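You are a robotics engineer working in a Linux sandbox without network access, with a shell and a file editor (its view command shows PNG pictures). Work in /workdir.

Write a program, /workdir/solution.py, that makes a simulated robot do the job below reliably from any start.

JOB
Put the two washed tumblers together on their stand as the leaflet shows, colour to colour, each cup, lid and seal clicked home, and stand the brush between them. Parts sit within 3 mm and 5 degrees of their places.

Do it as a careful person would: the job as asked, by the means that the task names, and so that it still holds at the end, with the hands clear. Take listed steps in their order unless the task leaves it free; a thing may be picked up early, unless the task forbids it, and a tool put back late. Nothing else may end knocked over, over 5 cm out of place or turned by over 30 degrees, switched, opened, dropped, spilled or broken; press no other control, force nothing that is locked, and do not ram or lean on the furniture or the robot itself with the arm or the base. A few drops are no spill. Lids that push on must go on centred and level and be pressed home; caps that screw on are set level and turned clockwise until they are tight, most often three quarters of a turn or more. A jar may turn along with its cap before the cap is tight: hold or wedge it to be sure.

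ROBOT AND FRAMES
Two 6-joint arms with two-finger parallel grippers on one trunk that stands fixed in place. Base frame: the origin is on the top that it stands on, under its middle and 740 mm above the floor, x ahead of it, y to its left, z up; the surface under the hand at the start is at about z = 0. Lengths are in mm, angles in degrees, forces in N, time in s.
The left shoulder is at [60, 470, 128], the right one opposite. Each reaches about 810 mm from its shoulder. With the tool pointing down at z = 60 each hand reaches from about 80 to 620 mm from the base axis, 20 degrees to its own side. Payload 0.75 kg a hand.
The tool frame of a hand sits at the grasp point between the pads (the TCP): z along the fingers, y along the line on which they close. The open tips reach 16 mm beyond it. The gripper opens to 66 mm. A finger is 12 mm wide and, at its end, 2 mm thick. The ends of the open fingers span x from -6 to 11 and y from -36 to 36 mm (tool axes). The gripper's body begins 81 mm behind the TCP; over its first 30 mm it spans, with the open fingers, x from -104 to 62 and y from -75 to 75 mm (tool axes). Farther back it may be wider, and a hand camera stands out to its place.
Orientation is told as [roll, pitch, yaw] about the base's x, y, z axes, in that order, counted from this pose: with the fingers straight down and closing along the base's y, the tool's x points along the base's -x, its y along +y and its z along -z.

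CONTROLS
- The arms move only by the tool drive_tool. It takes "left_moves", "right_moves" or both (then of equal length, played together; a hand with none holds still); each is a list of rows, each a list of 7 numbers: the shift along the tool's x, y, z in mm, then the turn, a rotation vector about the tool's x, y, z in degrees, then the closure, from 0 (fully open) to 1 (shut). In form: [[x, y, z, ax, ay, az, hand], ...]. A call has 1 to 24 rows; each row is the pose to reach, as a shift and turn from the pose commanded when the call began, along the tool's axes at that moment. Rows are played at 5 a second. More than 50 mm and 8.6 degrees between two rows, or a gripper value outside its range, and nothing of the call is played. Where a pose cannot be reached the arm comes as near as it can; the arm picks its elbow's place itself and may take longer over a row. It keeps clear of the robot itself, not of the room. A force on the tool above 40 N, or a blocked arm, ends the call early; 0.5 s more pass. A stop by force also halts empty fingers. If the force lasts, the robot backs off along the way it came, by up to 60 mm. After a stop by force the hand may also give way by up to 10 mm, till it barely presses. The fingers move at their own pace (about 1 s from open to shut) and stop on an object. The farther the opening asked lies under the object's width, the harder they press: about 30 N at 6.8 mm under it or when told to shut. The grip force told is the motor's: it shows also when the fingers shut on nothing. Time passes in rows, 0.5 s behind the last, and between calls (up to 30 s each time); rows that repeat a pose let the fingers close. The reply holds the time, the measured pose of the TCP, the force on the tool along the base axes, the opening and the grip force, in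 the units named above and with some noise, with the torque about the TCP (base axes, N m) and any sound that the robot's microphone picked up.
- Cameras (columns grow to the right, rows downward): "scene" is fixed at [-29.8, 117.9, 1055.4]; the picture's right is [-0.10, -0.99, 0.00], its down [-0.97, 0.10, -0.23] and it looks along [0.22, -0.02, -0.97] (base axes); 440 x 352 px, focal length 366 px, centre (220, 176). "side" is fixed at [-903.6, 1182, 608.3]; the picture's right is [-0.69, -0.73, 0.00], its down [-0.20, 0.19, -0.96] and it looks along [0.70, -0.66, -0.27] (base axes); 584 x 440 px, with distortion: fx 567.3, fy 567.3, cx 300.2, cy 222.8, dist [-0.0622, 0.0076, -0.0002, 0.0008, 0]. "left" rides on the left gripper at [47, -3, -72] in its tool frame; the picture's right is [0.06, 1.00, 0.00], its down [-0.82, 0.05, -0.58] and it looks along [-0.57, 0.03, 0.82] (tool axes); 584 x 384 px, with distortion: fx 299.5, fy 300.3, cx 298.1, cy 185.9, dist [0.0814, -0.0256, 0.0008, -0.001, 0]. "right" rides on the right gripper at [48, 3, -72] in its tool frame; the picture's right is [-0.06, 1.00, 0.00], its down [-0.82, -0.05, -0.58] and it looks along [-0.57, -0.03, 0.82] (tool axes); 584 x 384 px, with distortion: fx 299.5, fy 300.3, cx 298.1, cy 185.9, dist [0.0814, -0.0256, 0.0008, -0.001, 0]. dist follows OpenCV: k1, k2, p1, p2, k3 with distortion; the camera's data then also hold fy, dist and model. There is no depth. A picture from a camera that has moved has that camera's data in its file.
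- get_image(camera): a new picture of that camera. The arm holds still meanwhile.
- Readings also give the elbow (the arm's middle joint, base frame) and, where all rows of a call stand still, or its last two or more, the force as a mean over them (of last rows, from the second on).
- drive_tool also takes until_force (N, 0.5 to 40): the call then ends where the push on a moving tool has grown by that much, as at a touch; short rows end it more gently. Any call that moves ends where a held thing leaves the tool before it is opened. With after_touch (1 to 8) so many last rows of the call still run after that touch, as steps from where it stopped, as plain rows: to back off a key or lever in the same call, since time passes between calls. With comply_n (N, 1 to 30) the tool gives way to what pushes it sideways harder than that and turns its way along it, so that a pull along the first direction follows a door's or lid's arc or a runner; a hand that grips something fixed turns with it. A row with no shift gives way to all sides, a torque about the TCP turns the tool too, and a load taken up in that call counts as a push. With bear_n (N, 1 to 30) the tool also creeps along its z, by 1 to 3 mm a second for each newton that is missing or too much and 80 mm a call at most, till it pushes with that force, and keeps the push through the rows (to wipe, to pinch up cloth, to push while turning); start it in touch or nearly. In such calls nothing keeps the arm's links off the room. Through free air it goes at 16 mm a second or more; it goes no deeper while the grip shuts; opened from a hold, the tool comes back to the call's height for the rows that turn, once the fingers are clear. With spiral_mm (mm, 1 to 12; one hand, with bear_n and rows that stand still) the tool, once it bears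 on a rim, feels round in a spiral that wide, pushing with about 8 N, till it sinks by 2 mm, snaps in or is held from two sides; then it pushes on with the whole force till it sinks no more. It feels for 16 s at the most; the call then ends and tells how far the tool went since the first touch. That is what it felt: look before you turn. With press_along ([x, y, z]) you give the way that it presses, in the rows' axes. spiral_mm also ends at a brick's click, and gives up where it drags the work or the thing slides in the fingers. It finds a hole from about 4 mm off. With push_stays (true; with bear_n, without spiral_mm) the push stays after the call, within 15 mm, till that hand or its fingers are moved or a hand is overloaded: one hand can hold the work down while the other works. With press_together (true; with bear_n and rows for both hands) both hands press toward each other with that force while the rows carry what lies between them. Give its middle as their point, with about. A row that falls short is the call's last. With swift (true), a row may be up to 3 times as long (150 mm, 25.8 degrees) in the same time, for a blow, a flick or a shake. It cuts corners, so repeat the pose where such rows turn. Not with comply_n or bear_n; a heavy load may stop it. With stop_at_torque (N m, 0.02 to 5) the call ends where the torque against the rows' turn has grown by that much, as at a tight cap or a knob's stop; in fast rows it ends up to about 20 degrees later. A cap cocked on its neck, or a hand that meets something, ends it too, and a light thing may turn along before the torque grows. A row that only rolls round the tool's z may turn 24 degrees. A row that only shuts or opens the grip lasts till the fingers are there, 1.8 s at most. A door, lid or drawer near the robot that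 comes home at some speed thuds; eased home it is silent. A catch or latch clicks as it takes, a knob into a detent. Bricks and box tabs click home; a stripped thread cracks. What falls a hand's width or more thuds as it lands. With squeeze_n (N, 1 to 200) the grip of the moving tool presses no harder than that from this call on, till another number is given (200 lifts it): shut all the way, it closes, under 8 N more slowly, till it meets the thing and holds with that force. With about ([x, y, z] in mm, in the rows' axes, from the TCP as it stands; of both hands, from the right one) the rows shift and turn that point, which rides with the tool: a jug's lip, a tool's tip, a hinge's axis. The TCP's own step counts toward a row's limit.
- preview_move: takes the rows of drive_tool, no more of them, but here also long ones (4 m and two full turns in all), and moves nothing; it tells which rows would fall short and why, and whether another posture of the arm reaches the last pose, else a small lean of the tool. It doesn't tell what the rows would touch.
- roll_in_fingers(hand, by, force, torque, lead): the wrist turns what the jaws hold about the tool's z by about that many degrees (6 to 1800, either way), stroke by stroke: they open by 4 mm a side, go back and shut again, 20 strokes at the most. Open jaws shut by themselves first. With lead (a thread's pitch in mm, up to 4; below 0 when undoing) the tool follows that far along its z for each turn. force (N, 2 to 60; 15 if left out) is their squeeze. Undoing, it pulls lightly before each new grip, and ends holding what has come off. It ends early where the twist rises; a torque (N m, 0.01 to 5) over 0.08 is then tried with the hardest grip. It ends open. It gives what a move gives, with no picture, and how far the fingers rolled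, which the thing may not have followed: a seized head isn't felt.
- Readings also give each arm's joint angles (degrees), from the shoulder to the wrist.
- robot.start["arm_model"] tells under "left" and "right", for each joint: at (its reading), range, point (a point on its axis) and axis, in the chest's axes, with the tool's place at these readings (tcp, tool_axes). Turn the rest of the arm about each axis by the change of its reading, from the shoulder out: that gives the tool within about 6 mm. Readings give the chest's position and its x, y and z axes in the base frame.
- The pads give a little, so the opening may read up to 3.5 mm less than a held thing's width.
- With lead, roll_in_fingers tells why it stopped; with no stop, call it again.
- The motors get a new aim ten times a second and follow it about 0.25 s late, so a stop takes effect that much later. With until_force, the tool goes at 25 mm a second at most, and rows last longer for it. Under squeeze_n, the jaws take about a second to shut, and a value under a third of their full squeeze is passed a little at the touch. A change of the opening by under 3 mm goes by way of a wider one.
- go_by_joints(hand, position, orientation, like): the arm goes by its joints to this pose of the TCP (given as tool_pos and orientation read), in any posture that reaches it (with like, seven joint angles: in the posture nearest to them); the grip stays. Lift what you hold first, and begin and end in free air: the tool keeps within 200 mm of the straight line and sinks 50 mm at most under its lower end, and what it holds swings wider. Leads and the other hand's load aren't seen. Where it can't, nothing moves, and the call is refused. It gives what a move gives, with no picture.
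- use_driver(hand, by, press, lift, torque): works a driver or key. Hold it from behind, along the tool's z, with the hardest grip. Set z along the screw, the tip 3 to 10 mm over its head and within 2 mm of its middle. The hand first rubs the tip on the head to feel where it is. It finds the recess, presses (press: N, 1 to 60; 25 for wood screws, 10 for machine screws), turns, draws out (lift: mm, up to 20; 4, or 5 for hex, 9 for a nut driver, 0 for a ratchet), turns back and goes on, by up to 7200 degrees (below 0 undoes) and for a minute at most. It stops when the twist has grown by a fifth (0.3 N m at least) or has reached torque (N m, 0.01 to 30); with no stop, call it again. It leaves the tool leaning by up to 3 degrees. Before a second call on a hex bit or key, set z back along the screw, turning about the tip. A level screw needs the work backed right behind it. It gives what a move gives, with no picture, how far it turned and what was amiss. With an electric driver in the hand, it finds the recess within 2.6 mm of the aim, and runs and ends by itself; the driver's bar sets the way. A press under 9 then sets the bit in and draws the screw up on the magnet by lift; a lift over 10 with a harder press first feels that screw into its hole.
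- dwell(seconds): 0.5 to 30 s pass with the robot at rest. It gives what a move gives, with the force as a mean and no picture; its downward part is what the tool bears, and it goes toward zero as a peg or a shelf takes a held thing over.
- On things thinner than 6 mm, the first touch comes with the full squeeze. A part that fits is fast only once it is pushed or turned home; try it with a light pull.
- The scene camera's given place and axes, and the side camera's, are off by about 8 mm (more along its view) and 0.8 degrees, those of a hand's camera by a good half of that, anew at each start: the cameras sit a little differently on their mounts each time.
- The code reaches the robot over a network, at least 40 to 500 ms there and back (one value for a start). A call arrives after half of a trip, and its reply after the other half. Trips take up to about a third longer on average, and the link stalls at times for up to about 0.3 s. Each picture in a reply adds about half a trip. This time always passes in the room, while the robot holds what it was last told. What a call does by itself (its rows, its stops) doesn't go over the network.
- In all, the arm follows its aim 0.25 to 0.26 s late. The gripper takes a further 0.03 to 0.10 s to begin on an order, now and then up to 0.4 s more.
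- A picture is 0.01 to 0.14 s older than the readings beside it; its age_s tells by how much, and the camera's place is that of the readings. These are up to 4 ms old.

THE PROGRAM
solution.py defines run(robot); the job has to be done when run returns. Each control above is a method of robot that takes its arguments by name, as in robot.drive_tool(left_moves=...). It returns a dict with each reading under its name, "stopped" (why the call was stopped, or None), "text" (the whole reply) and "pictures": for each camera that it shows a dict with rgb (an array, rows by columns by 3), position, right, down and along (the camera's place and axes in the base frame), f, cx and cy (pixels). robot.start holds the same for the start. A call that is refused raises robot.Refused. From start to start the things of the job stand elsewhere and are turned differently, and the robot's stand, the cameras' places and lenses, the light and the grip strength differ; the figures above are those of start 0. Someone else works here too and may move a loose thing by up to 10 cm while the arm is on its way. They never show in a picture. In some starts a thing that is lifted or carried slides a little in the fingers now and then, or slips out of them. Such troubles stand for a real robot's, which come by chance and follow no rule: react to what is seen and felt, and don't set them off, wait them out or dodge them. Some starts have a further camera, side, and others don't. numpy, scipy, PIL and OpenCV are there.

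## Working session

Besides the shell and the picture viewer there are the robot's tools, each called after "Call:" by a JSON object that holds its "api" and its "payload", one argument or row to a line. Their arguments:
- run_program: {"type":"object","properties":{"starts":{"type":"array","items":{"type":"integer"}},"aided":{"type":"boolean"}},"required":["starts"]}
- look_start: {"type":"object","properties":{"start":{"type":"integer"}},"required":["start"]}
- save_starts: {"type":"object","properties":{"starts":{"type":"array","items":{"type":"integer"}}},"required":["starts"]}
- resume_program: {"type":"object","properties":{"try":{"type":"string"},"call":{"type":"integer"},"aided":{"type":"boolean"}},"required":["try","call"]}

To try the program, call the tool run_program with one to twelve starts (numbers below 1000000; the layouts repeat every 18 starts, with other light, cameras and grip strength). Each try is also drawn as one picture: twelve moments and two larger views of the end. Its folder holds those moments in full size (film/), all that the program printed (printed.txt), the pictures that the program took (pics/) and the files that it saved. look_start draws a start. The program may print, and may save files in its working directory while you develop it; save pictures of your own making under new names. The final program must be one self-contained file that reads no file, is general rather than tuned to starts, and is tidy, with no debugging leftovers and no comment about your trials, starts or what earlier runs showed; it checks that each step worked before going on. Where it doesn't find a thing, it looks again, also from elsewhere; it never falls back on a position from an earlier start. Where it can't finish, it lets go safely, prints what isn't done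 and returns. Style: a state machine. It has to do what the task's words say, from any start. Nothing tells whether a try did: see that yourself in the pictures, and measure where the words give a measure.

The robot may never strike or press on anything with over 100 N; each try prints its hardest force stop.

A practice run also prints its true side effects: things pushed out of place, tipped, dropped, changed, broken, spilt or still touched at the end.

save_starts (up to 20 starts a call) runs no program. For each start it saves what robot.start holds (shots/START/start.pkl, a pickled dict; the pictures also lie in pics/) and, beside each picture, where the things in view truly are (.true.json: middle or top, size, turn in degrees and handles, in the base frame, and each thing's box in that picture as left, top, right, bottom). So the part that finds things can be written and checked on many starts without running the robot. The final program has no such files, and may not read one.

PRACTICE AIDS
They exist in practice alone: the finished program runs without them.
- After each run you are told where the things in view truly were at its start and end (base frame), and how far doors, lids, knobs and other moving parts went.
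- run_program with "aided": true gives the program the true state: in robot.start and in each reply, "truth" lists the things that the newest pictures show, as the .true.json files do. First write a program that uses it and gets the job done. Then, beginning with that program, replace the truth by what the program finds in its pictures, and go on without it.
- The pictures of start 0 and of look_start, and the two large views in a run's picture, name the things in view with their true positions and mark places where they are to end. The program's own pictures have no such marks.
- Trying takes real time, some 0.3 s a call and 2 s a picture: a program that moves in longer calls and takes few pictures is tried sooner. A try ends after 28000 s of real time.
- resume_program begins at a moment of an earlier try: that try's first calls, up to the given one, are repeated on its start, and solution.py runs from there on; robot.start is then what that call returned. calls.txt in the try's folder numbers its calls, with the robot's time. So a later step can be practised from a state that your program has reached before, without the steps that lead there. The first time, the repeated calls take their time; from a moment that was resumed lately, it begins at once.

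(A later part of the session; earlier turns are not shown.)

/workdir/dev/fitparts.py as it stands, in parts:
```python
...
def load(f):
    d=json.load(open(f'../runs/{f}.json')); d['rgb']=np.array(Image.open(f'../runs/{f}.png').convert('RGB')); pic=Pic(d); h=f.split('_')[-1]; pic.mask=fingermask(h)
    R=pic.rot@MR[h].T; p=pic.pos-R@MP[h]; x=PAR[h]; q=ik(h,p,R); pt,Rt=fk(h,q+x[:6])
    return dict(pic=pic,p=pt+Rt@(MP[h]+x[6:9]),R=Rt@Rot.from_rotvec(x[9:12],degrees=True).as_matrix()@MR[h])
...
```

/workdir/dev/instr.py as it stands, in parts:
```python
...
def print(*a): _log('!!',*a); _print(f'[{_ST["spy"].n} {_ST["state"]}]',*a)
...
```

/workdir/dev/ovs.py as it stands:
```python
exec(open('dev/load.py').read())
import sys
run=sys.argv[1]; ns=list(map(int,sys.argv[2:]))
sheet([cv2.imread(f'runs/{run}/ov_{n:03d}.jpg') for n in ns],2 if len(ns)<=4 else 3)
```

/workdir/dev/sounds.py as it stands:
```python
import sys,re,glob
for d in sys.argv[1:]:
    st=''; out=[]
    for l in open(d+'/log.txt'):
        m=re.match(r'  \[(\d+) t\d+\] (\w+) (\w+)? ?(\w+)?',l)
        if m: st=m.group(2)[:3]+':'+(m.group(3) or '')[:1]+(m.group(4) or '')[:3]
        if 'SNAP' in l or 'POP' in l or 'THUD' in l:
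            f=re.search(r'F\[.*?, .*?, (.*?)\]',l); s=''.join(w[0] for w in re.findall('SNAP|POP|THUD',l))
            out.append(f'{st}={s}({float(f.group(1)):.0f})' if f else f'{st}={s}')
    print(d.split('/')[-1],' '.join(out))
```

Call:
{"api": "run_program", "payload": {
  "starts": [18,19,21,22,23,25,28,33,35,36,37,39],
  "aided": true
}}

```text
start 18: the program ran to its end; ended at 600 s after 417 calls; force stops 0; side effects: none; picture: runs/023_start18/film.png
truly, at the start (base frame, mm): tumbler stand middle [353.0, 73.0, 29.0], turned -50.0 degrees; teal silicone boot middle [298.0, -89.0, 15.0], turned -76.0 degrees; teal straw middle [210.0, -365.0, 18.0], turned -122.0 degrees; orange silicone boot middle [132.0, 203.0, 15.0], turned -135.0 degrees; orange straw middle [257.0, -291.0, 18.0], turned -122.0 degrees; straw brush middle [250.0, -338.0, 19.0], turned -122.0 degrees; teal tumbler middle [428.0, 236.0, 53.0], turned -112.0 degrees; teal tumbler lid middle [247.0, 300.0, 11.0], turned -123.0 degrees; teal straw seal middle [336.0, 431.0, 10.0], turned -68.0 degrees; orange tumbler middle [494.0, 338.0, 53.0], turned 115.0 degrees; orange tumbler lid middle [430.0, -142.0, 11.0], turned -68.0 degrees; orange straw seal middle [354.0, -186.0, 10.0], turned -101.0 degrees; leaflet middle [583.0, 48.0, 133.0], turned -90.0 degrees; straw rest middle [233.0, -328.0, 10.0], turned -122.0 degrees
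truly, at the end (base frame, mm): tumbler stand middle [353.0, 73.0, 29.0], turned -50.0 degrees; teal silicone boot middle [313.0, 113.0, 27.0], turned -60.0 degrees; teal straw middle [313.0, 111.0, 106.0], turned -72.0 degrees; orange silicone boot middle [383.0, 26.0, 27.0], turned -120.0 degrees; orange straw middle [384.0, 26.0, 106.0], turned 165.0 degrees; straw brush middle [377.0, 94.0, 99.0], turned -63.0 degrees; teal tumbler middle [313.0, 113.0, 69.0], turned -140.0 degrees; teal tumbler lid middle [313.0, 113.0, 123.0], turned -137.0 degrees; teal straw seal middle [313.0, 113.0, 136.0], turned -113.0 degrees; orange tumbler middle [383.0, 26.0, 69.0], turned 69.0 degrees; orange tumbler lid middle [383.0, 26.0, 123.0], turned -60.0 degrees; orange straw seal middle [383.0, 26.0, 136.0], turned -85.0 degrees; straw rest middle [233.0, -328.0, 10.0], turned -123.0 degrees
[40 insert] insert (teal boot): it does not go in
[415 finish] All parts are in their places.
[417 finish] cpu 52 clock 599.6 looks 100

start 19: the program ran to its end; ended at 573 s after 399 calls; force stops 0; side effects: none; picture: runs/023_start19/film.png
truly, at the start (base frame, mm): tumbler stand middle [316.0, 58.0, 29.0], turned -94.0 degrees; teal silicone boot middle [131.0, -65.0, 15.0], turned 16.0 degrees; teal straw middle [270.0, -389.0, 18.0], turned -72.0 degrees; orange silicone boot middle [435.0, -24.0, 15.0], turned -132.0 degrees; orange straw middle [242.0, -306.0, 18.0], turned -72.0 degrees; straw brush middle [274.0, -341.0, 19.0], turned -72.0 degrees; teal tumbler middle [437.0, 196.0, 53.0], turned -122.0 degrees; teal tumbler lid middle [176.0, 207.0, 11.0], turned -137.0 degrees; teal straw seal middle [358.0, 337.0, 10.0], turned 15.0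 degrees; orange tumbler middle [459.0, 292.0, 53.0], turned -91.0 degrees; orange tumbler lid middle [408.0, -189.0, 11.0], turned 67.0 degrees; orange straw seal middle [346.0, -102.0, 10.0], turned -141.0 degrees; leaflet middle [613.0, 54.0, 133.0], turned -91.0 degrees; straw rest middle [256.0, -348.0, 10.0], turned -72.0 degrees
truly, at the end (base frame, mm): tumbler stand middle [316.0, 58.0, 29.0], turned -94.0 degrees; teal silicone boot middle [314.0, 115.0, 27.0], turned 48.0 degrees; teal straw middle [314.0, 115.0, 106.0], turned -75.0 degrees; orange silicone boot middle [307.0, 2.0, 27.0], turned -131.0 degrees; orange straw middle [306.0, 2.0, 106.0], turned 29.0 degrees; straw brush middle [348.0, 56.0, 99.0], turned 10.0 degrees; teal tumbler middle [314.0, 115.0, 69.0], turned -122.0 degrees; teal tumbler lid middle [314.0, 115.0, 123.0], turned -122.0 degrees; teal straw seal middle [314.0, 115.0, 136.0], turned -14.0 degrees; orange tumbler middle [307.0, 2.0, 69.0], turned -120.0 degrees; orange tumbler lid middle [307.0, 2.0, 123.0], turned 82.0 degrees; orange straw seal middle [307.0, 2.0, 136.0], turned -141.0 degrees; straw rest middle [256.0, -349.0, 10.0], turned -72.0 degrees
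[397 finish] All parts are in their places.
[399 finish] cpu 52 clock 572.9 looks 96

start 21: the program ran to its end; ended at 727 s after 386 calls; force stops 0; side effects: none; picture: runs/023_start21/film.png
truly, at the start (base frame, mm): tumbler stand middle [366.0, -106.0, 29.0], turned -91.0 degrees; teal silicone boot middle [474.0, -108.0, 15.0], turned -2.0 degrees; teal straw middle [360.0, -507.0, 18.0], turned -78.0 degrees; orange silicone boot middle [270.0, 22.0, 15.0], turned -95.0 degrees; orange straw middle [341.0, -421.0, 18.0], turned -78.0 degrees; straw brush middle [369.0, -459.0, 19.0], turned -78.0 degrees; teal tumbler middle [453.0, 48.0, 53.0], turned -78.0 degrees; teal tumbler lid middle [229.0, 192.0, 11.0], turned -86.0 degrees; teal straw seal middle [355.0, 295.0, 10.0], turned -100.0 degrees; orange tumbler middle [479.0, 160.0, 53.0], turned 64.0 degrees; orange tumbler lid middle [443.0, -304.0, 11.0], turned -102.0 degrees; orange straw seal middle [285.0, -305.0, 10.0], turned -99.0 degrees; leaflet middle [627.0, -140.0, 133.0], turned -89.0 degrees; straw rest middle [350.0, -464.0, 10.0], turned -78.0 degrees
truly, at the end (base frame, mm): tumbler stand middle [366.0, -106.0, 29.0], turned -91.0 degrees; teal silicone boot middle [361.0, -48.0, 27.0], turned 42.0 degrees; teal straw middle [361.0, -48.0, 106.0], turned -103.0 degrees; orange silicone boot middle [360.0, -161.0, 27.0], turned -124.0 degrees; orange straw middle [360.0, -160.0, 106.0], turned -88.0 degrees; straw brush middle [398.0, -105.0, 99.0], turned 15.0 degrees; teal tumbler middle [361.0, -48.0, 69.0], turned -93.0 degrees; teal tumbler lid middle [361.0, -48.0, 123.0], turned -85.0 degrees; teal straw seal middle [361.0, -48.0,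 136.0], turned -131.0 degrees; orange tumbler middle [360.0, -161.0, 69.0], turned -10.0 degrees; orange tumbler lid middle [360.0, -161.0, 123.0], turned -102.0 degrees; orange straw seal middle [360.0, -161.0, 136.0], turned -86.0 degrees; straw rest middle [350.0, -463.0, 10.0], turned -78.0 degrees
[384 finish] All parts are in their places.
[386 finish] cpu 53 clock 727.2 looks 95

start 22: the program ran to its end; ended at 622 s after 449 calls; force stops 0; side effects: none; picture: runs/023_start22/film.png
truly, at the start (base frame, mm): tumbler stand middle [312.0, -128.0, 29.0], turned -24.0 degrees; teal silicone boot middle [125.0, -285.0, 15.0], turned 172.0 degrees; teal straw middle [315.0, -511.0, 18.0], turned -52.0 degrees; orange silicone boot middle [120.0, -192.0, 15.0], turned -33.0 degrees; orange straw middle [261.0, -441.0, 18.0], turned -52.0 degrees; straw brush middle [303.0, -464.0, 19.0], turned -52.0 degrees; teal tumbler middle [335.0, 38.0, 53.0], turned -85.0 degrees; teal tumbler lid middle [215.0, 151.0, 11.0], turned 11.0 degrees; teal straw seal middle [231.0, 287.0, 10.0], turned -108.0 degrees; orange tumbler middle [376.0, 184.0, 53.0], turned -70.0 degrees; orange tumbler lid middle [385.0, -328.0, 11.0], turned -94.0 degrees; orange straw seal middle [262.0, -335.0, 10.0], turned -97.0 degrees; leaflet middle [558.0, -109.0, 133.0], turned -93.0 degrees; straw rest middle [288.0, -476.0, 10.0], turned -52.0 degrees
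truly, at the end (base frame, mm): tumbler stand middle [312.0, -128.0, 29.0], turned -24.0 degrees; teal silicone boot middle [259.0, -110.0, 27.0], turned 142.0 degrees; teal straw middle [259.0, -110.0, 106.0], turned -88.0 degrees; orange silicone boot middle [361.0, -155.0, 27.0], turned -18.0 degrees; orange straw middle [361.0, -154.0, 106.0], turned 14.0 degrees; straw brush middle [324.0, -99.0, 99.0], turned -153.0 degrees; teal tumbler middle [259.0, -110.0, 69.0], turned -85.0 degrees; teal tumbler lid middle [259.0, -110.0, 123.0], turned -3.0 degrees; teal straw seal middle [259.0, -110.0, 136.0], turned -138.0 degrees; orange tumbler middle [361.0, -155.0, 69.0], turned -131.0 degrees; orange tumbler lid middle [361.0, -155.0, 123.0], turned -105.0 degrees; orange straw seal middle [361.0, -155.0, 136.0], turned -85.0 degrees; straw rest middle [288.0, -476.0, 10.0], turned -53.0 degrees
[227 carry] carry (orange lid): stopped in row 8 (right hand): the held thing left the tool; the commanded pose is now the measured one
[397 approach] approach (brush): it is not where it was
[447 finish] All parts are in their places.
[449 finish] cpu 55 clock 622.1 looks 105

start 23: the program ran to its end; ended at 518 s after 377 calls; force stops 0; side effects: none; picture: runs/023_start23/film.png
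truly, at the start (base frame, mm): tumbler stand middle [352.0, -117.0, 29.0], turned 0.0 degrees; teal silicone boot middle [166.0, 22.0, 15.0], turned 12.0 degrees; teal straw middle [294.0, -454.0, 18.0], turned -120.0 degrees; orange silicone boot middle [200.0, 247.0, 15.0], turned -120.0 degrees; orange straw middle [338.0, -378.0, 18.0], turned -120.0 degrees; straw brush middle [333.0, -424.0, 19.0], turned -120.0 degrees; teal tumbler middle [309.0, 9.0, 53.0], turned -108.0 degrees; teal tumbler lid middle [393.0, 102.0, 11.0], turned 115.0 degrees; teal straw seal middle [304.0, 140.0, 10.0], turned 73.0 degrees; orange tumbler middle [495.0, 209.0, 53.0], turned -62.0 degrees; orange tumbler lid middle [413.0, -270.0, 11.0], turned -88.0 degrees; orange straw seal middle [270.0, -269.0, 10.0], turned -82.0 degrees; leaflet middle [587.0, -75.0, 133.0], turned -90.0 degrees; straw rest middle [316.0, -416.0, 10.0], turned -120.0 degrees
truly, at the end (base frame, mm): tumbler stand middle [352.0, -116.0, 29.0], turned 0.0 degrees; teal silicone boot middle [295.0, -122.0, 27.0], turned -18.0 degrees; teal straw middle [295.0, -121.0, 106.0], turned 0.0 degrees; orange silicone boot middle [407.0, -123.0, 27.0], turned -15.0 degrees; orange straw middle [407.0, -123.0, 106.0], turned 13.0 degrees; straw brush middle [352.0, -84.0, 99.0], turned -20.0 degrees; teal tumbler middle [295.0, -122.0, 69.0], turned -108.0 degrees; teal tumbler lid middle [295.0, -122.0, 123.0], turned 115.0 degrees; teal straw seal middle [295.0, -122.0, 136.0], turned 58.0 degrees; orange tumbler middle [407.0, -123.0, 69.0], turned -46.0 degrees; orange tumbler lid middle [407.0, -123.0, 123.0], turned -87.0 degrees; orange straw seal middle [407.0, -123.0, 136.0], turned -82.0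 degrees; straw rest middle [316.0, -415.0, 10.0], turned -120.0 degrees
[375 finish] All parts are in their places.
[377 finish] cpu 49 clock 517.7 looks 94

start 25: the program ran to its end; ended at 647 s after 401 calls; force stops 0; side effects: none; picture: runs/023_start25/film.png
truly, at the start (base frame, mm): tumbler stand middle [298.0, -117.0, 29.0], turned -93.0 degrees; teal silicone boot middle [148.0, -237.0, 15.0], turned 152.0 degrees; teal straw middle [332.0, -521.0, 18.0], turned -97.0 degrees; orange silicone boot middle [446.0, 235.0, 15.0], turned 136.0 degrees; orange straw middle [343.0, -433.0, 18.0], turned -97.0 degrees; straw brush middle [356.0, -478.0, 19.0], turned -97.0 degrees; teal tumbler middle [283.0, 70.0, 53.0], turned -86.0 degrees; teal tumbler lid middle [180.0, 50.0, 11.0], turned -116.0 degrees; teal straw seal middle [290.0, 229.0, 10.0], turned 38.0 degrees; orange tumbler middle [485.0, 120.0, 53.0], turned -87.0 degrees; orange tumbler lid middle [373.0, -330.0, 11.0], turned -98.0 degrees; orange straw seal middle [402.0, -246.0, 10.0], turned -81.0 degrees; leaflet middle [540.0, -148.0, 133.0], turned -92.0 degrees; straw rest middle [337.0, -477.0, 10.0], turned -97.0 degrees
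truly, at the end (base frame, mm): tumbler stand middle [298.0, -117.0, 29.0], turned -93.0 degrees; teal silicone boot middle [296.0, -61.0, 27.0], turned 137.0 degrees; teal straw middle [296.0, -60.0, 106.0], turned -89.0 degrees; orange silicone boot middle [290.0, -172.0, 27.0], turned -171.0 degrees; orange straw middle [289.0, -172.0, 106.0], turned 75.0 degrees; straw brush middle [330.0, -117.0, 99.0], turned 11.0 degrees; teal tumbler middle [296.0, -61.0, 69.0], turned -101.0 degrees; teal tumbler lid middle [296.0, -61.0, 123.0], turned -131.0 degrees; teal straw seal middle [296.0, -61.0, 136.0], turned 8.0 degrees; orange tumbler middle [290.0, -172.0, 69.0], turned -115.0 degrees; orange tumbler lid middle [290.0, -172.0, 123.0], turned -83.0 degrees; orange straw seal middle [290.0, -172.0, 136.0], turned -76.0 degrees; straw rest middle [337.0, -477.0, 10.0], turned -97.0 degrees; leaflet middle [540.0, -148.0, 133.0], turned -92.0 degrees
[246 prepare] prepare (orange seal): no hand can take it to its place
[399 finish] All parts are in their places.
[401 finish] cpu 54 clock 646.6 looks 97

start 28: the program ran to its end; ended at 623 s after 398 calls; force stops 0; side effects: none; picture: runs/023_start28/film.png
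truly, at the start (base frame, mm): tumbler stand middle [309.0, -110.0, 29.0], turned 36.0 degrees; teal silicone boot middle [148.0, -319.0, 15.0], turned 32.0 degrees; teal straw middle [345.0, -490.0, 18.0], turned -97.0 degrees; orange silicone boot middle [117.0, -147.0, 15.0], turned -133.0 degrees; orange straw middle [356.0, -403.0, 18.0], turned -97.0 degrees; straw brush middle [370.0, -448.0, 19.0], turned -97.0 degrees; teal tumbler middle [352.0, 47.0, 53.0], turned -110.0 degrees; teal tumbler lid middle [144.0, 159.0, 11.0], turned 152.0 degrees; teal straw seal middle [248.0, 233.0, 10.0], turned 147.0 degrees; orange tumbler middle [418.0, 186.0, 53.0], turned 167.0 degrees; orange tumbler lid middle [384.0, -272.0, 11.0], turned -71.0 degrees; orange straw seal middle [251.0, -321.0, 10.0], turned -145.0 degrees; leaflet middle [565.0, -121.0, 133.0], turned -92.0 degrees; straw rest middle [351.0, -447.0, 10.0], turned -97.0 degrees
truly, at the end (base frame, mm): tumbler stand middle [310.0, -110.0, 29.0], turned 36.0 degrees; teal silicone boot middle [268.0, -147.0, 27.0], turned 32.0 degrees; teal straw middle [268.0, -147.0, 106.0], turned -1.0 degrees; orange silicone boot middle [358.0, -82.0, 27.0], turned -163.0 degrees; orange straw middle [358.0, -82.0, 106.0], turned 30.0 degrees; straw brush middle [291.0, -85.0, 99.0], turned -109.0 degrees; teal tumbler middle [268.0, -147.0, 69.0], turned -110.0 degrees; teal tumbler lid middle [268.0, -147.0, 123.0], turned 122.0 degrees; teal straw seal middle [268.0, -147.0, 136.0], turned -151.0 degrees; orange tumbler middle [358.0, -82.0, 69.0], turned 152.0 degrees; orange tumbler lid middle [358.0, -82.0, 123.0], turned -56.0 degrees; orange straw seal middle [358.0, -82.0, 136.0], turned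 -131.0 degrees; straw rest middle [350.0, -447.0, 10.0], turned -97.0 degrees
[396 finish] All parts are in their places.
[398 finish] cpu 63 clock 623.0 looks 106

start 33: the program ran to its end; ended at 1000 s after 632 calls; force stops 0; side effects: none; picture: runs/023_start33/film.png
truly, at the start (base frame, mm): tumbler stand middle [341.0, -138.0, 29.0], turned 60.0 degrees; teal silicone boot middle [169.0, -291.0, 15.0], turned 122.0 degrees; teal straw middle [455.0, -513.0, 18.0], turned -58.0 degrees; orange silicone boot middle [248.0, 23.0, 15.0], turned -173.0 degrees; orange straw middle [408.0, -438.0, 18.0], turned -58.0 degrees; straw brush middle [447.0, -465.0, 19.0], turned -58.0 degrees; teal tumbler middle [408.0, 98.0, 53.0], turned -95.0 degrees; teal tumbler lid middle [254.0, 164.0, 11.0], turned 67.0 degrees; teal straw seal middle [479.0, 291.0, 10.0], turned 37.0 degrees; orange tumbler middle [416.0, 190.0, 53.0], turned -58.0 degrees; orange tumbler lid middle [436.0, -334.0, 11.0], turned -95.0 degrees; orange straw seal middle [242.0, -333.0, 10.0], turned -63.0 degrees; leaflet middle [611.0, -153.0, 133.0], turned -85.0 degrees; straw rest middle [431.0, -475.0, 10.0], turned -58.0 degrees
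truly, at the end (base frame, mm): tumbler stand middle [341.0, -138.0, 29.0], turned 60.0 degrees; teal silicone boot middle [319.0, -190.0, 27.0], turned 139.0 degrees; teal straw middle [453.0, -511.0, 18.0], turned -58.0 degrees; orange silicone boot middle [375.0, -92.0, 27.0], turned 173.0 degrees; orange straw middle [406.0, -436.0, 18.0], turned -58.0 degrees; straw brush middle [315.0, -124.0, 99.0], turned -113.0 degrees; teal tumbler middle [408.0, 98.0, 53.0], turned -95.0 degrees; teal tumbler lid middle [254.0, 164.0, 11.0], turned 67.0 degrees; teal straw seal middle [479.0, 291.0, 10.0], turned 37.0 degrees; orange tumbler middle [375.0, -92.0, 69.0], turned -71.0 degrees; orange tumbler lid middle [375.0, -92.0, 123.0], turned -68.0 degrees; orange straw seal middle [376.0, -92.0, 137.0], turned -49.0 degrees; straw rest middle [430.0, -473.0, 10.0], turned -58.0 degrees
 (teal boot): the stand is not where it was
[51 aim] aim (teal boot): the stand is not where it was
[56 aim] aim (teal boot): the stand is not where it was
[89 aim] aim (teal boot): the stand is not where it was
[145 approach] approach (teal cup): it is not where it was
[150 approach] approach (teal cup): it is not where it was
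[156 approach] approach (teal cup): it is not where it was
[161 approach] approach (teal cup): it is not where it was
[166 approach] approach (teal cup): it is not where it was
[171 approach] approach (teal cup): it is not where it was
[185 aim] aim (orange cup): the stand is not where it was
[189 aim] aim (orange cup): the stand is not where it was
[193 aim] aim (orange cup): the stand is not where it was
[197 aim] aim (orange cup): the stand is not where it was
[200 aim] aim (orange cup): the stand is not where it was
[204 aim] aim (orange cup): the stand is not where it was
[207 aim] aim (orange cup): the stand is not where it was
[210 aim] aim (orange cup): the stand is not where it was
[231 aim] aim (orange cup): the stand is not where it was
[235 aim] aim (orange cup): the stand is not where it was
[238 aim] aim (orange cup): the stand is not where it was
[242 aim] aim (orange cup): the stand is not where it was
[246 aim] aim (orange cup): the stand is not where it was
[279 aim] aim (orange cup): the stand is not where it was
[283 aim] aim (orange cup): the stand is not where it was
[286 aim] aim (orange cup): the stand is not where it was
[290 aim] aim (orange cup): the stand is not where it was
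[294 aim] aim (orange cup): the stand is not where it was
[299 aim] aim (orange cup): the stand is not where it was
[302 aim] aim (orange cup): the stand is not where it was
[305 aim] aim (orange cup): the stand is not where it was
[350 carry] carry (orange lid): stopped in row 3 (right hand): the held thing left the tool; the commanded pose is now the measured one
[442 check] check (orange seal): it does not show where it was let go
[462 approach] approach (orange seal): it is not where it was
[485 approach] approach (orange seal): it is not where it was
[504 approach] approach (orange seal): it is not where it was
[556 insert] insert (brush): it does not go in
[575 insert] insert (brush): it does not go in
[590 insert] insert (brush): it does not go in
[602 insert] insert (brush): it does not go in
[630 finish] Not done: teal cup, teal lid, teal seal, orange seal, teal straw, orange straw
[632 finish] cpu 229 clock 1000.2 looks 206

start 35: the program ran to its end; ended at 754 s after 515 calls; force stops 0; side effects: none; picture: runs/023_start35/film.png
truly, at the start (base frame, mm): tumbler stand middle [361.0, -7.0, 29.0], turned -2.0 degrees; teal silicone boot middle [287.0, -160.0, 15.0], turned 149.0 degrees; teal straw middle [314.0, -450.0, 18.0], turned -88.0 degrees; orange silicone boot middle [85.0, 52.0, 15.0], turned -1.0 degrees; orange straw middle [312.0, -362.0, 18.0], turned -88.0 degrees; straw brush middle [332.0, -405.0, 19.0], turned -88.0 degrees; teal tumbler middle [370.0, 116.0, 53.0], turned -110.0 degrees; teal tumbler lid middle [248.0, 245.0, 11.0], turned 174.0 degrees; teal straw seal middle [484.0, 305.0, 10.0], turned -103.0 degrees; orange tumbler middle [464.0, 230.0, 53.0], turned -101.0 degrees; orange tumbler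 lid middle [416.0, -217.0, 11.0], turned 160.0 degrees; orange straw seal middle [387.0, -302.0, 10.0], turned -84.0 degrees; leaflet middle [598.0, -34.0, 133.0], turned -90.0 degrees; straw rest middle [313.0, -406.0, 10.0], turned -88.0 degrees
truly, at the end (base frame, mm): tumbler stand middle [362.0, -6.0, 29.0], turned -3.0 degrees; teal silicone boot middle [305.0, -9.0, 27.0], turned 148.0 degrees; teal straw middle [305.0, -8.0, 106.0], turned 16.0 degrees; orange silicone boot middle [417.0, -16.0, 27.0], turned -99.0 degrees; orange straw middle [416.0, -16.0, 106.0], turned 29.0 degrees; straw brush middle [363.0, 25.0, 99.0], turned -21.0 degrees; teal tumbler middle [305.0, -9.0, 69.0], turned -125.0 degrees; teal tumbler lid middle [305.0, -9.0, 123.0], turned 158.0 degrees; teal straw seal middle [305.0, -9.0, 136.0], turned -134.0 degrees; orange tumbler middle [417.0, -16.0, 69.0], turned -131.0 degrees; orange tumbler lid middle [417.0, -16.0, 123.0], turned 174.0 degrees; orange straw seal middle [417.0, -16.0, 136.0], turned -115.0 degrees; straw rest middle [312.0, -405.0, 10.0], turned -87.0 degrees
[56 carry] carry (orange boot): stopped in row 1 (right hand): the held thing left the tool; the commanded pose is now the measured one
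[352 aim] aim (orange straw): it does not show in the fingers
[356 aim] aim (orange straw): it does not show in the fingers
[359 aim] aim (orange straw): it does not show in the fingers
[362 aim] aim (orange straw): it does not show in the fingers
[365 aim] aim (orange straw): it does not show in the fingers
[400 aim] aim (orange straw): it does not show in the fingers
[404 aim] aim (orange straw): it does not show in the fingers
[408 aim] aim (orange straw): it does not show in the fingers
[411 aim] aim (orange straw): it does not show in the fingers
[414 aim] aim (orange straw): it does not show in the fingers
[513 finish] All parts are in their places.
[515 finish] cpu 63 clock 754.1 looks 132

start 36: the program ran to its end; ended at 733 s after 459 calls; force stops 1, the hardest at 40 N; side effects: none; picture: runs/023_start36/film.png
truly, at the start (base frame, mm): tumbler stand middle [353.0, 73.0, 29.0], turned -50.0 degrees; teal silicone boot middle [298.0, -89.0, 15.0], turned -76.0 degrees; teal straw middle [210.0, -365.0, 18.0], turned -122.0 degrees; orange silicone boot middle [132.0, 203.0, 15.0], turned -135.0 degrees; orange straw middle [257.0, -291.0, 18.0], turned -122.0 degrees; straw brush middle [250.0, -338.0, 19.0], turned -122.0 degrees; teal tumbler middle [428.0, 236.0, 53.0], turned -112.0 degrees; teal tumbler lid middle [247.0, 300.0, 11.0], turned -123.0 degrees; teal straw seal middle [336.0, 431.0, 10.0], turned -68.0 degrees; orange tumbler middle [494.0, 338.0, 53.0], turned 115.0 degrees; orange tumbler lid middle [430.0, -142.0, 11.0], turned -68.0 degrees; orange straw seal middle [354.0, -186.0, 10.0], turned -101.0 degrees; straw rest middle [233.0, -328.0, 10.0], turned -122.0 degrees
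truly, at the end (base frame, mm): tumbler stand middle [353.0, 73.0, 29.0], turned -50.0 degrees; teal silicone boot middle [313.0, 112.0, 27.0], turned -60.0 degrees; teal straw middle [313.0, 111.0, 106.0], turned -14.0 degrees; orange silicone boot middle [384.0, 25.0, 27.0], turned -119.0 degrees; orange straw middle [385.0, 25.0, 106.0], turned 15.0 degrees; straw brush middle [377.0, 94.0, 99.0], turned -63.0 degrees; teal tumbler middle [313.0, 112.0, 69.0], turned -140.0 degrees; teal tumbler lid middle [313.0, 112.0, 123.0], turned -137.0 degrees; teal straw seal middle [313.0, 112.0, 136.0], turned -113.0 degrees; orange tumbler middle [384.0, 25.0, 69.0], turned 70.0 degrees; orange tumbler lid middle [384.0, 25.0, 123.0], turned -54.0 degrees; orange straw seal middle [384.0, 25.0, 136.0], turned -85.0 degrees; straw rest middle [234.0, -328.0, 10.0], turned -122.0 degrees
[457 finish] All parts are in their places.
[459 finish] cpu 67 clock 732.5 looks 113

start 37: the program ran to its end; ended at 953 s after 657 calls; force stops 0; side effects: none; picture: runs/023_start37/film.png
truly, at the start (base frame, mm): tumbler stand middle [316.0, 58.0, 29.0], turned -94.0 degrees; teal silicone boot middle [131.0, -65.0, 15.0], turned 16.0 degrees; teal straw middle [270.0, -390.0, 18.0], turned -72.0 degrees; orange silicone boot middle [434.0, -24.0, 15.0], turned -132.0 degrees; orange straw middle [242.0, -306.0, 18.0], turned -72.0 degrees; straw brush middle [274.0, -341.0, 19.0], turned -72.0 degrees; teal tumbler middle [438.0, 196.0, 53.0], turned -122.0 degrees; teal tumbler lid middle [176.0, 207.0, 11.0], turned -137.0 degrees; teal straw seal middle [358.0, 336.0, 10.0], turned 15.0 degrees; orange tumbler middle [459.0, 291.0, 53.0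], turned -91.0 degrees; orange tumbler lid middle [408.0, -189.0, 11.0], turned 67.0 degrees; orange straw seal middle [346.0, -102.0, 10.0], turned -141.0 degrees; leaflet middle [613.0, 54.0, 133.0], turned -91.0 degrees; straw rest middle [256.0, -348.0, 10.0], turned -72.0 degrees
truly, at the end (base frame, mm): tumbler stand middle [316.0, 58.0, 29.0], turned -94.0 degrees; teal silicone boot middle [315.0, 114.0, 27.0], turned 45.0 degrees; teal straw middle [316.0, 115.0, 106.0], turned -31.0 degrees; orange silicone boot middle [306.0, 2.0, 27.0], turned -132.0 degrees; orange straw middle [306.0, 2.0, 106.0], turned 30.0 degrees; straw brush middle [346.0, 56.0, 99.0], turned 11.0 degrees; teal tumbler middle [315.0, 114.0, 69.0], turned -123.0 degrees; teal tumbler lid middle [315.0, 114.0, 123.0], turned -123.0 degrees; teal straw seal middle [315.0, 114.0, 136.0], turned -15.0 degrees; orange tumbler middle [306.0, 2.0, 69.0], turned -145.0 degrees; orange tumbler lid middle [306.0, 2.0, 123.0], turned 81.0 degrees; orange straw seal middle [306.0, 2.0, 136.0], turned -134.0 degrees; straw rest middle [255.0, -348.0, 10.0], turned -72.0 degrees
[112 carry] carry (orange cup): stopped in row 12 (left hand): the held thing left the tool; the commanded pose is now the measured one
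[153 carry] carry (teal lid): stopped in row 11 (left hand): the held thing left the tool; the commanded pose is now the measured one
[269 carry] carry (orange seal): stopped in row 12 (right hand): the held thing left the tool; the commanded pose is now the measured one
[325 insert] insert (teal straw): it has slid past its hole
[344 insert] insert (teal straw): it has slid past its hole
[360 insert] insert (teal straw): it has slid past its hole
[378 insert] insert (teal straw): it has slid past its hole
[395 insert] insert (teal straw): it has slid past its hole
[446 insert] insert (teal straw): it has slid past its hole
[465 insert] insert (teal straw): it has slid past its hole
[481 insert] insert (teal straw): it has slid past its hole
[498 insert] insert (teal straw): it has slid past its hole
[517 insert] insert (teal straw): it has slid past its hole
[655 finish] All parts are in their places.
[657 finish] cpu 93 clock 953.0 looks 165

start 39: the program ran to its end; ended at 687 s after 399 calls; force stops 0; side effects: none; picture: runs/023_start39/film.png
truly, at the start (base frame, mm): tumbler stand middle [366.0, -106.0, 29.0], turned -90.0 degrees; teal silicone boot middle [474.0, -108.0, 15.0], turned -2.0 degrees; teal straw middle [360.0, -507.0, 18.0], turned -78.0 degrees; orange silicone boot middle [270.0, 22.0, 15.0], turned -95.0 degrees; orange straw middle [341.0, -421.0, 18.0], turned -78.0 degrees; straw brush middle [369.0, -459.0, 19.0], turned -78.0 degrees; teal tumbler middle [453.0, 48.0, 53.0], turned -78.0 degrees; teal tumbler lid middle [229.0, 192.0, 11.0], turned -86.0 degrees; teal straw seal middle [355.0, 295.0, 10.0], turned -100.0 degrees; orange tumbler middle [479.0, 160.0, 53.0], turned 64.0 degrees; orange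 tumbler lid middle [443.0, -304.0, 11.0], turned -102.0 degrees; orange straw seal middle [285.0, -304.0, 10.0], turned -99.0 degrees; leaflet middle [627.0, -139.0, 133.0], turned -89.0 degrees; straw rest middle [351.0, -464.0, 10.0], turned -78.0 degrees
truly, at the end (base frame, mm): tumbler stand middle [366.0, -106.0, 29.0], turned -90.0 degrees; teal silicone boot middle [474.0, -108.0, 15.0], turned -2.0 degrees; teal straw middle [360.0, -507.0, 18.0], turned -77.0 degrees; orange silicone boot middle [360.0, -161.0, 27.0], turned -125.0 degrees; orange straw middle [360.0, -160.0, 106.0], turned -88.0 degrees; straw brush middle [398.0, -106.0, 99.0], turned -126.0 degrees; teal tumbler middle [453.0, 48.0, 53.0], turned -78.0 degrees; teal tumbler lid middle [229.0, 192.0, 11.0], turned -86.0 degrees; teal straw seal middle [355.0, 295.0, 10.0], turned -100.0 degrees; orange tumbler middle [360.0, -161.0, 69.0], turned 3.0 degrees; orange tumbler lid middle [360.0, -161.0, 123.0], turned -87.0 degrees; orange straw seal middle [360.0, -161.0, 136.0], turned -85.0 degrees; straw rest middle [350.0, -464.0, 10.0], turned -77.0 degrees
[74 search] search (teal boot): the teal boot is nowhere to be seen
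[131 search] search (teal boot): the teal boot is nowhere to be seen
[189 search] search (teal boot): the teal boot is nowhere to be seen
[284 prepare] prepare (orange seal): no hand can take it to its place
[397 finish] Not done: teal boot, teal cup, teal lid, teal seal, teal straw
[399 finish] cpu 70 clock 686.8 looks 147
```

```bash
cd /workdir && cp -r src /tmp/src_v4
python3 dev/sounds.py runs/023_*; grep -v "^      #" runs/023_start33/log.txt | head -42 | cut -c1-230; OMP_NUM_THREADS=1 python3 dev/ovs.py 023_start39 2 5 6 7 8 9
```

```text
023_start18 ins:tcup=S(9) ins:ocup=S(11) ins:tlid=SP(14) gra:tcup=S(4) ins:olid=SP(12) tig:ocup=S(3) ins:tsea=SP(6) gra:tcup=S(8) ins:osea=S(4)
023_start19 ins:tcup=S(6) ins:ocup=S(6) ins:tlid=SP(10) gra:tcup=S(5) ins:olid=SP(8) gra:ocup=S(8) ins:tsea=SP(8) gra:tcup=S(8) ins:osea=S(0)
023_start21 ins:tcup=S(5) ins:ocup=S(-2) ins:tlid=SP(13) gra:tcup=S(0) ins:olid=SP(11) gra:ocup=S(10) ins:tsea=S(4) ins:osea=S(3)
023_start22 ins:tcup=S(9) ins:ocup=S(5) ins:tlid=S(11) rel:tlid=P(1) gra:tcup=S(6) ins:olid=SP(10) gra:ocup=S(5) ins:tsea=S(6) ins:osea=S(4)
023_start23 ins:tcup=S(12) ins:ocup=S(8) ins:tlid=SP(11) gra:tcup=S(6) ins:olid=SP(12) gra:ocup=S(5) ins:tsea=S(7) ins:osea=S(6)
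023_start25 ins:tcup=S(3) ins:ocup=S(1) ins:tlid=SP(10) gra:tcup=S(6) ins:olid=SP(10) gra:ocup=S(9) ins:tsea=S(3) ins:osea=SP(9) gra:ocup=S(7)
023_start28 ins:tcup=S(7) ins:ocup=S(6) ins:tlid=SP(11) gra:tcup=S(5) ins:olid=SP(14) gra:ocup=S(7) ins:tsea=S(5) ins:osea=S(4)
023_start33 ins:ocup=S(8) ins:olid=SP(12) gra:ocup=S(6) ins:osea=P(9) gra:ocup=S(4)
023_start35 ins:tcup=S(10) ins:ocup=S(7) ins:tlid=SP(8) gra:tcup=S(4) ins:olid=SP(8) gra:ocup=S(1) ins:tsea=S(6) ins:osea=SP(7) gra:ocup=S(4)
023_start36 ins:tcup=S(10) ins:ocup=S(6) ins:tlid=SP(14) gra:tcup=S(3) tig:olid=SP(10) gra:ocup=S(5) ins:tsea=S(7) ins:osea=S(3)
023_start37 ins:tcup=S(10) ins:ocup=S(12) car:tlid=T(1) ins:tlid=SP(12) gra:tcup=S(7) ins:olid=S(12) ins:tsea=SP(11) gra:tcup=S(9) car:osea=T(1) ins:osea=S(4)
023_start39 ins:ocup=S(2) ins:olid=SP(12) gra:ocup=S(5) ins:osea=S(8) rel:osea=P(3) gra:ocup=S(5)
  [0 t0] survey teal boot 
    look 1 left 1.9s sta:70[-7,17,6] tcup:73[7,4,-1] ocup:78[8,7,-1]
    look 2 right 1.5s sta:52[17,14,6] olid:65[-34,2,0]
    look 3 left 1.0s oboo:61[34,18,0]
    look 4 left 1.1s oboo:82[21,7,0] tcup:59[18,13,-1] ocup:76[15,15,0] tlid:88[15,6,0]
    look 5 left 0.7s tcup:70[18,12,-1] ocup:85[14,13,0] tsea:68[12,15,-1]
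    look 6 left 0.6s 
    look 7 right 1.4s tboo:82[-8,15,0] olid:MISS[-53,9,0]
    look 8 right 1.8s sta:MISS[10,20,6] tboo:70[6,37,0] olid:72[-15,-37,0] osea:65[-9,19,-1]
    look 9 right 2.8s sta:64[76,-29,6] tboo:63[39,22,0] olid:62[22,-48,0] osea:MISS[-12,15,-1] tstr:93[-28,-54,-3]
    look 10 right 2.0s olid:88[46,-52,0] osea:MISS[-11,15,-1] tstr:97[3,-52,-3] ostr:89[22,-41,-3] bru:87[12,-51,-1]
  [18 t35] choose teal boot 
  [18 t35] prepare teal boot 
  [18 t35] approach teal boot right lean 0 cost 3 spot None
    look 11 right 0.7s sta:MISS[72,-29,6] tboo:66[5,29,0] osea:81[-10,10,-1]
  [20 t41] choose teal boot 
  [20 t41] search teal boot 
    look 12 right 1.5s sta:74[39,6,6] oboo:MISS[20,3,0] olid:91[-18,-12,0]
  [22 t44] choose teal boot 
  [22 t44] prepare teal boot 
  [22 t44] approach teal boot right lean 0 cost 3 spot None
    look 13 right 1.3s sta:MISS[39,6,6] tboo:94[-1,17,1] oboo:MISS[20,3,0] osea:80[-16,0,-1]
  [24 t48] choose teal boot 
  [24 t48] search teal boot 
    look 14 right 0.9s sta:77[39,6,6] oboo:MISS[19,3,0] olid:92[-17,-12,0]
  [26 t52] choose teal boot 
  [26 t52] prepare teal boot 
  [26 t52] approach teal boot right lean 0 cost 3 spot None
    look 15 right 0.9s sta:MISS[38,5,6] tboo:77[0,15,1] oboo:MISS[19,2,0] osea:82[-15,-2,-1]
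  [28 t56] grasp teal boot 
  [31 t61] lift teal boot pad off [0.06 0.05 0.12]
  [32 t62] carry teal boot 
  [34 t69] aim teal boot 
    look 16 left 1.5s sta:69[12,3,6] tboo:57[7,11,3] oboo:MISS[17,2,0]
    look 17 right 0.7s tboo:89[6,9,-2] oboo:MISS[16,1,0]
!! aim (teal boot): the stand is not where it was
  [36 t69] recover teal boot 
  [36 t69] withdraw teal boot 
  [36 t69] carry teal boot 
  [39 t82] aim teal boot 
    look 18 left 0.9s sta:66[9,2,6] tboo:72[6,8,3] oboo:MISS[15,0,0]
    look 19 right 1.4s sta:MISS[6,1,6] tboo:84[4,6,2] oboo:MISS[14,0,0]
```

View /tmp/m.png

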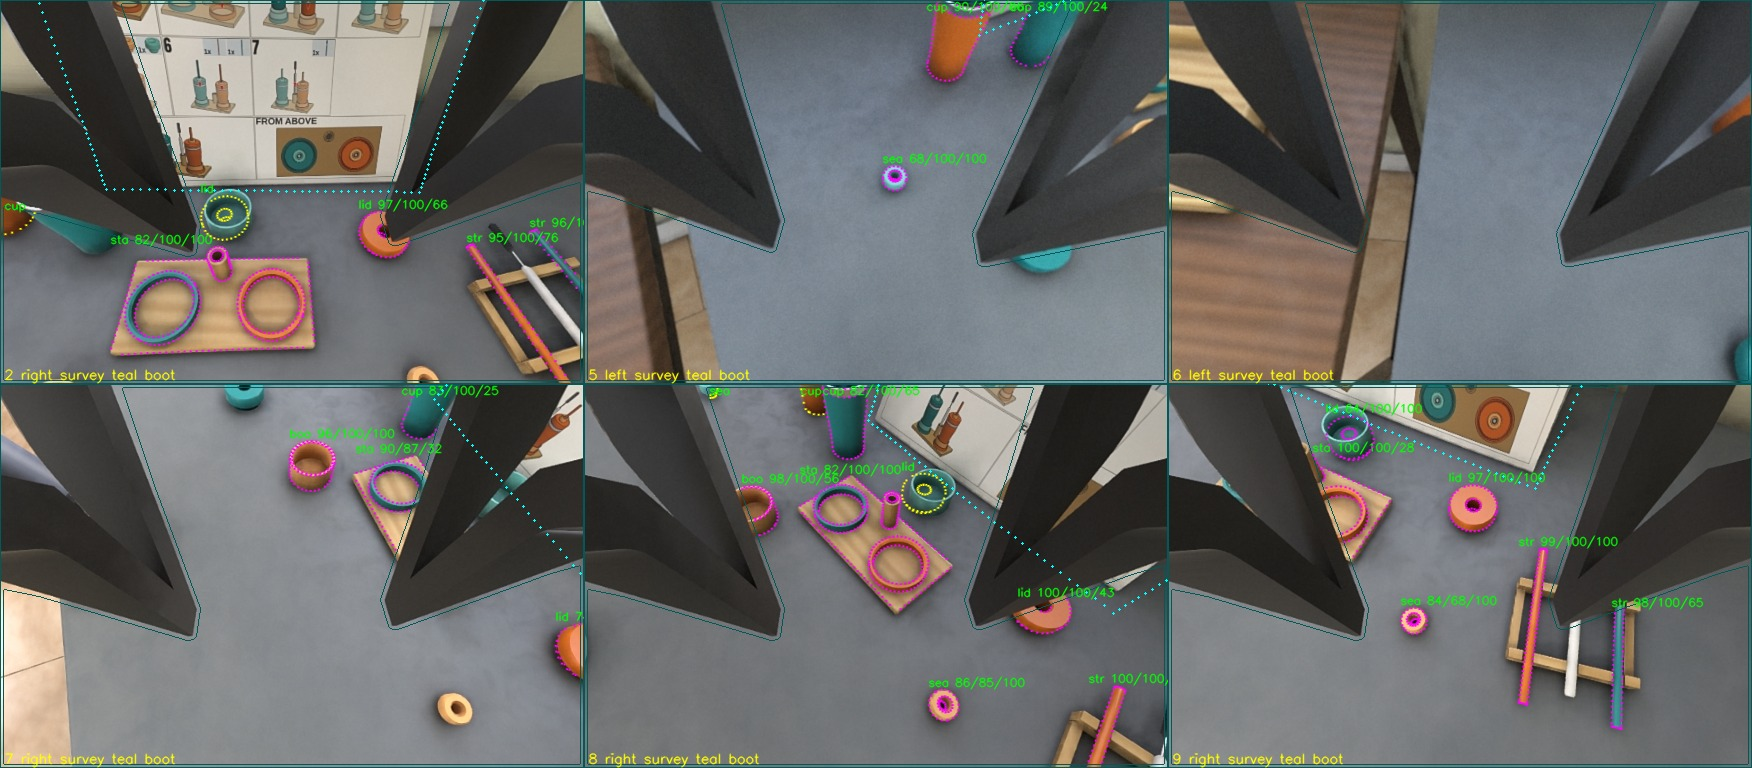

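```bash
cd /workdir && grep "look" runs/023_start39/log.txt | head -10 | cut -c1-200; OMP_NUM_THREADS=1 python3 dev/ovs.py 023_start33 1 2 3 7 8 9
```

```text
    look 1 left 2.2s sta:80[-21,2,6] ocup:73[4,-6,0] tlid:59[221,-302,0] tsea:68[12,6,0]
    look 2 right 1.4s sta:82[-6,2,6] olid:97[-12,-1,0] tstr:96[-17,-1,-3] ostr:95[-15,0,-3]
    look 3 left 0.8s sta:71[-5,-3,5] oboo:79[-4,-1,0] tlid:68[232,-296,0] tsea:62[0,0,0]
    look 4 left 0.8s sta:67[-3,-3,5] oboo:88[-3,-1,0] tcup:67[0,-4,0] ocup:81[3,-3,0] tlid:62[235,-296,0] tsea:66[2,-1,0]
    look 5 left 0.6s tcup:89[0,-5,0] ocup:90[2,-5,0] tsea:68[2,-3,0]
    look 6 left 0.6s 
    look 7 right 0.5s sta:90[0,-3,5] oboo:96[0,-2,0] tcup:83[2,-3,-1] olid:74[-2,-5,0]
    look 8 right 0.7s sta:82[1,-2,5] oboo:98[1,-1,0] tcup:82[2,-2,-1] olid:100[-1,-4,0] osea:86[-1,-3,-1] ostr:100[-3,-3,0]
    look 9 right 0.5s sta:100[0,-2,5] tlid:64[241,-308,0] olid:97[-1,-4,0] osea:76[-1,-3,-1] tstr:98[-3,-4,-1] ostr:99[-2,-4,-1]
    look 10 right 0.5s osea:75[-1,-3,-1] tstr:100[-2,-4,-1] ostr:100[-2,-3,-1] bru:96[-2,-4,1]
```

View /tmp/m.png

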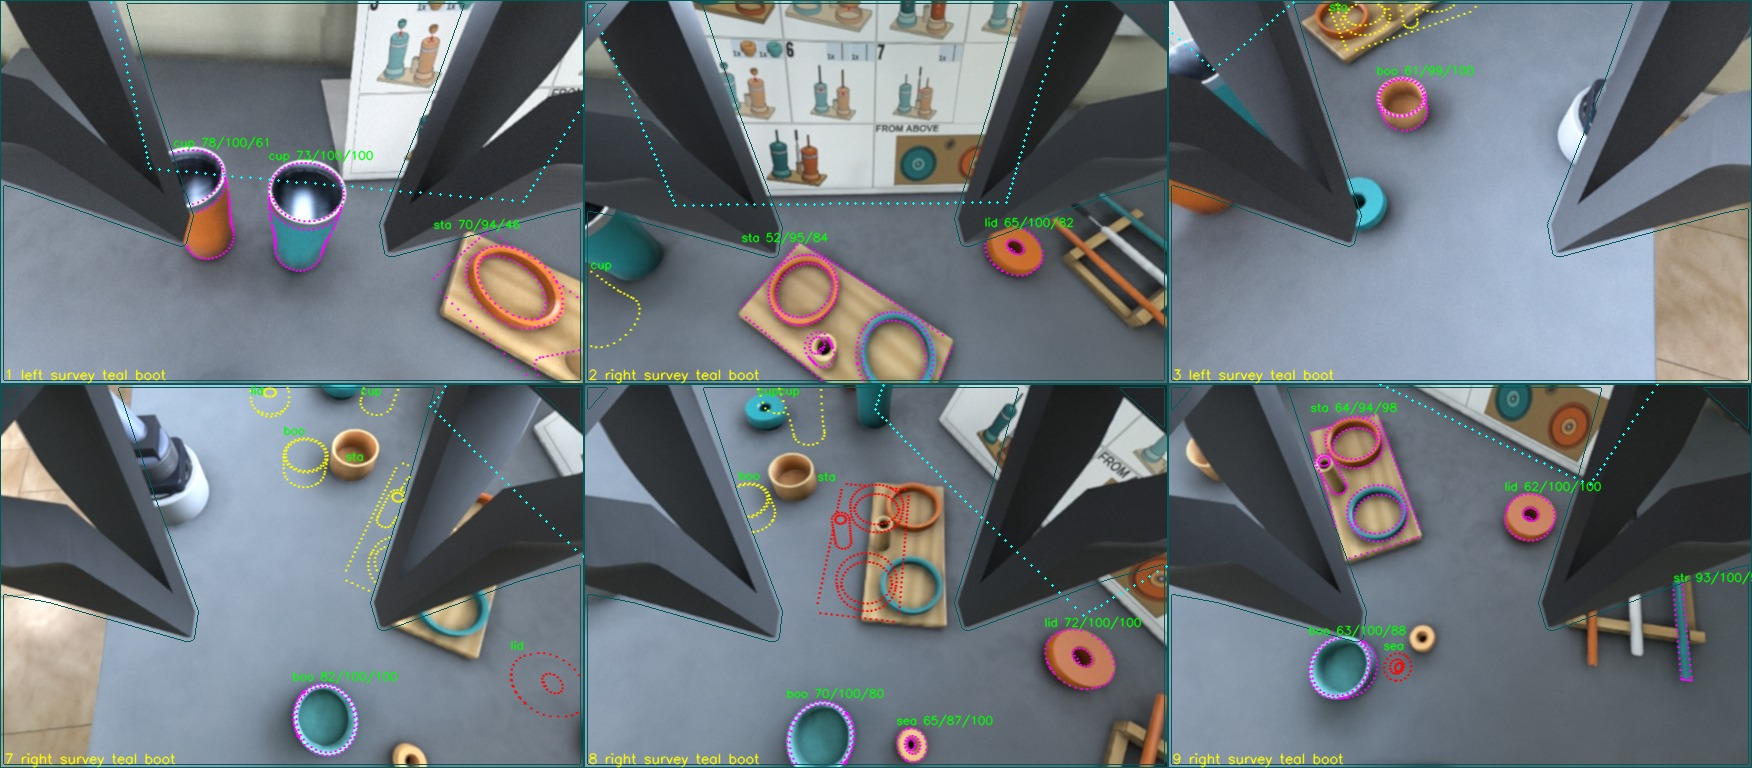

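```bash
cd /workdir && python3 - <<'EOF'
import pickle
L=pickle.load(open('runs/023_start36/log.pkl','rb'))
for n,k,kw,r in L:
    if k!='get_image' and (r['stopped'] or 'force' in r['text'].split('clock')[0] or max(abs(x) for s in ('left','right') for x in r[s+'_contact_force'])>22): print(n,k,list(kw),r['stopped'],r['text'][:300].replace('\n',' '))
EOF
grep -v "^      #" runs/023_start36/log.txt | awk '{print}' | grep -n "^  \[" | awk '{printf "%s %s %s%s | ", $2,$4,substr($5,1,1),$6}' | cut -c1-2600; echo; grep -B3 -A8 "no hand can" runs/023_start25/log.txt | cut -c1-200
```

```text
405 drive_tool ['right_moves'] stopped in row 6 (right hand): the force on the tool passed its limit at 40 N (the readings are from after the stop); the commanded pose is now the measured one clock: 643.6 left_tool_pos: [1.6, 128.7, 248.6] left_orientation: [0.3, 2.6, -99.1] left_contact_force: [-0.4, 0.2, 1.0] left_ft_torque: [0.02, 0.02, 0.01] left_grip_width: 65.7 left_gripper_force: 0.1 left_joint angles: [99.9, -0.7, 0.0, 87.0, -0.2, 96.3, 0.7] left_elbow: [50.1, 415.0, 429.0] right
[0 survey tboot | [18 choose tboot | [18 prepare tboot | [18 approach tboot | [20 grasp tboot | [27 lift tboot | [28 carry tboot | [30 aim tboot | [40 insert tboot | [49 release tboot | [52 check tboot | [54 choose tboot | [54 prepare oboot | [54 approach oboot | [56 grasp oboot | [60 lift oboot | [61 carry oboot | [64 aim oboot | [70 insert oboot | [75 release oboot | [78 check oboot | [80 choose oboot | [80 prepare tcup | [80 approach tcup | [82 grasp tcup | [85 lift tcup | [86 carry tcup | [88 aim tcup | [94 insert tcup | [100 release tcup | [103 check tcup | [105 choose tcup | [105 prepare ocup | [105 approach ocup | [107 grasp ocup | [110 lift ocup | [111 carry ocup | [113 aim ocup | [119 insert ocup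 | [127 release ocup | [130 check ocup | [132 choose ocup | [132 prepare tlid | [132 approach tlid | [134 grasp tlid | [142 lift tlid | [143 carry tlid | [145 aim tlid | [151 insert tlid | [156 release tlid | [159 check tlid | [161 choose tlid | [161 prepare tcup | [162 approach tcup | [164 grasp tcup | [168 tighten tcup | [171 choose tcup | [171 prepare olid | [171 approach olid | [173 grasp olid | [177 lift olid | [178 carry olid | [181 aim olid | [191 insert olid | [203 release olid | [206 check olid | [208 choose olid | [208 prepare olid | [209 approach olid | [211 grasp olid | [218 tighten olid | [226 choose olid | [226 prepare ocup | [226 approach ocup | [228 grasp ocup | [238 tighten ocup | [241 choose ocup | [241 prepare tseal | [241 approach tseal | [244 grasp tseal | [247 lift tseal | [248 carry tseal | [251 aim tseal | [258 insert tseal | [260 release tseal | [263 check tseal | [265 choose tseal | [265 prepare oseal | [265 approach oseal | [268 grasp oseal | [273 lift oseal | [274 carry oseal | [278 aim oseal | [286 insert oseal | [289 release oseal | [292 check oseal | [294 choose oseal | [294 prepare tstraw | [294 approach tstraw | [298 grasp tstraw | [302 lift tstraw | [303 carry tstraw | [307 aim tstraw | [319 insert tstraw | [330 release tstraw | [333 check tstraw | [335 choose tstraw | [335 prepare ostraw | [335 approach ostraw | [338 grasp ostraw | [342 lift ostraw | [343 carry ostraw | [347 aim ostraw | [358 insert ostraw | [368 release ostraw | [371 check ostraw | [373 choose ostraw | [373 search b | [412 choose b | [412 prepare b | [412 approach bright | [415 grasp b | [418 lift bpad | [419 carry b | [423 aim b | [434 insert best | [448 release best | [451 check b | [453 choose btrue | [453 inspect b | [457 finish b | 

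    look 62 right 1.8s osea:68[97,105,3]
  [246 t385] choose orange seal 
  [246 t385] prepare orange seal 
!! prepare (orange seal): no hand can take it to its place
  [246 t385] recover orange seal 
  [246 t385] withdraw orange seal 
  [246 t385] choose orange seal 
  [246 t385] search orange seal 
    look 63 right 0.6s sta:75[1,0,5] oboo:87[0,0,0] tcup:83[1,0,0] ocup:86[0,0,0] olid:84[0,0,1] osea:81[1,0,-1]
  [250 t398] choose orange seal 
  [250 t398] prepare orange seal 
  [250 t398] approach orange seal right lean 0 cost 3 spot None
```

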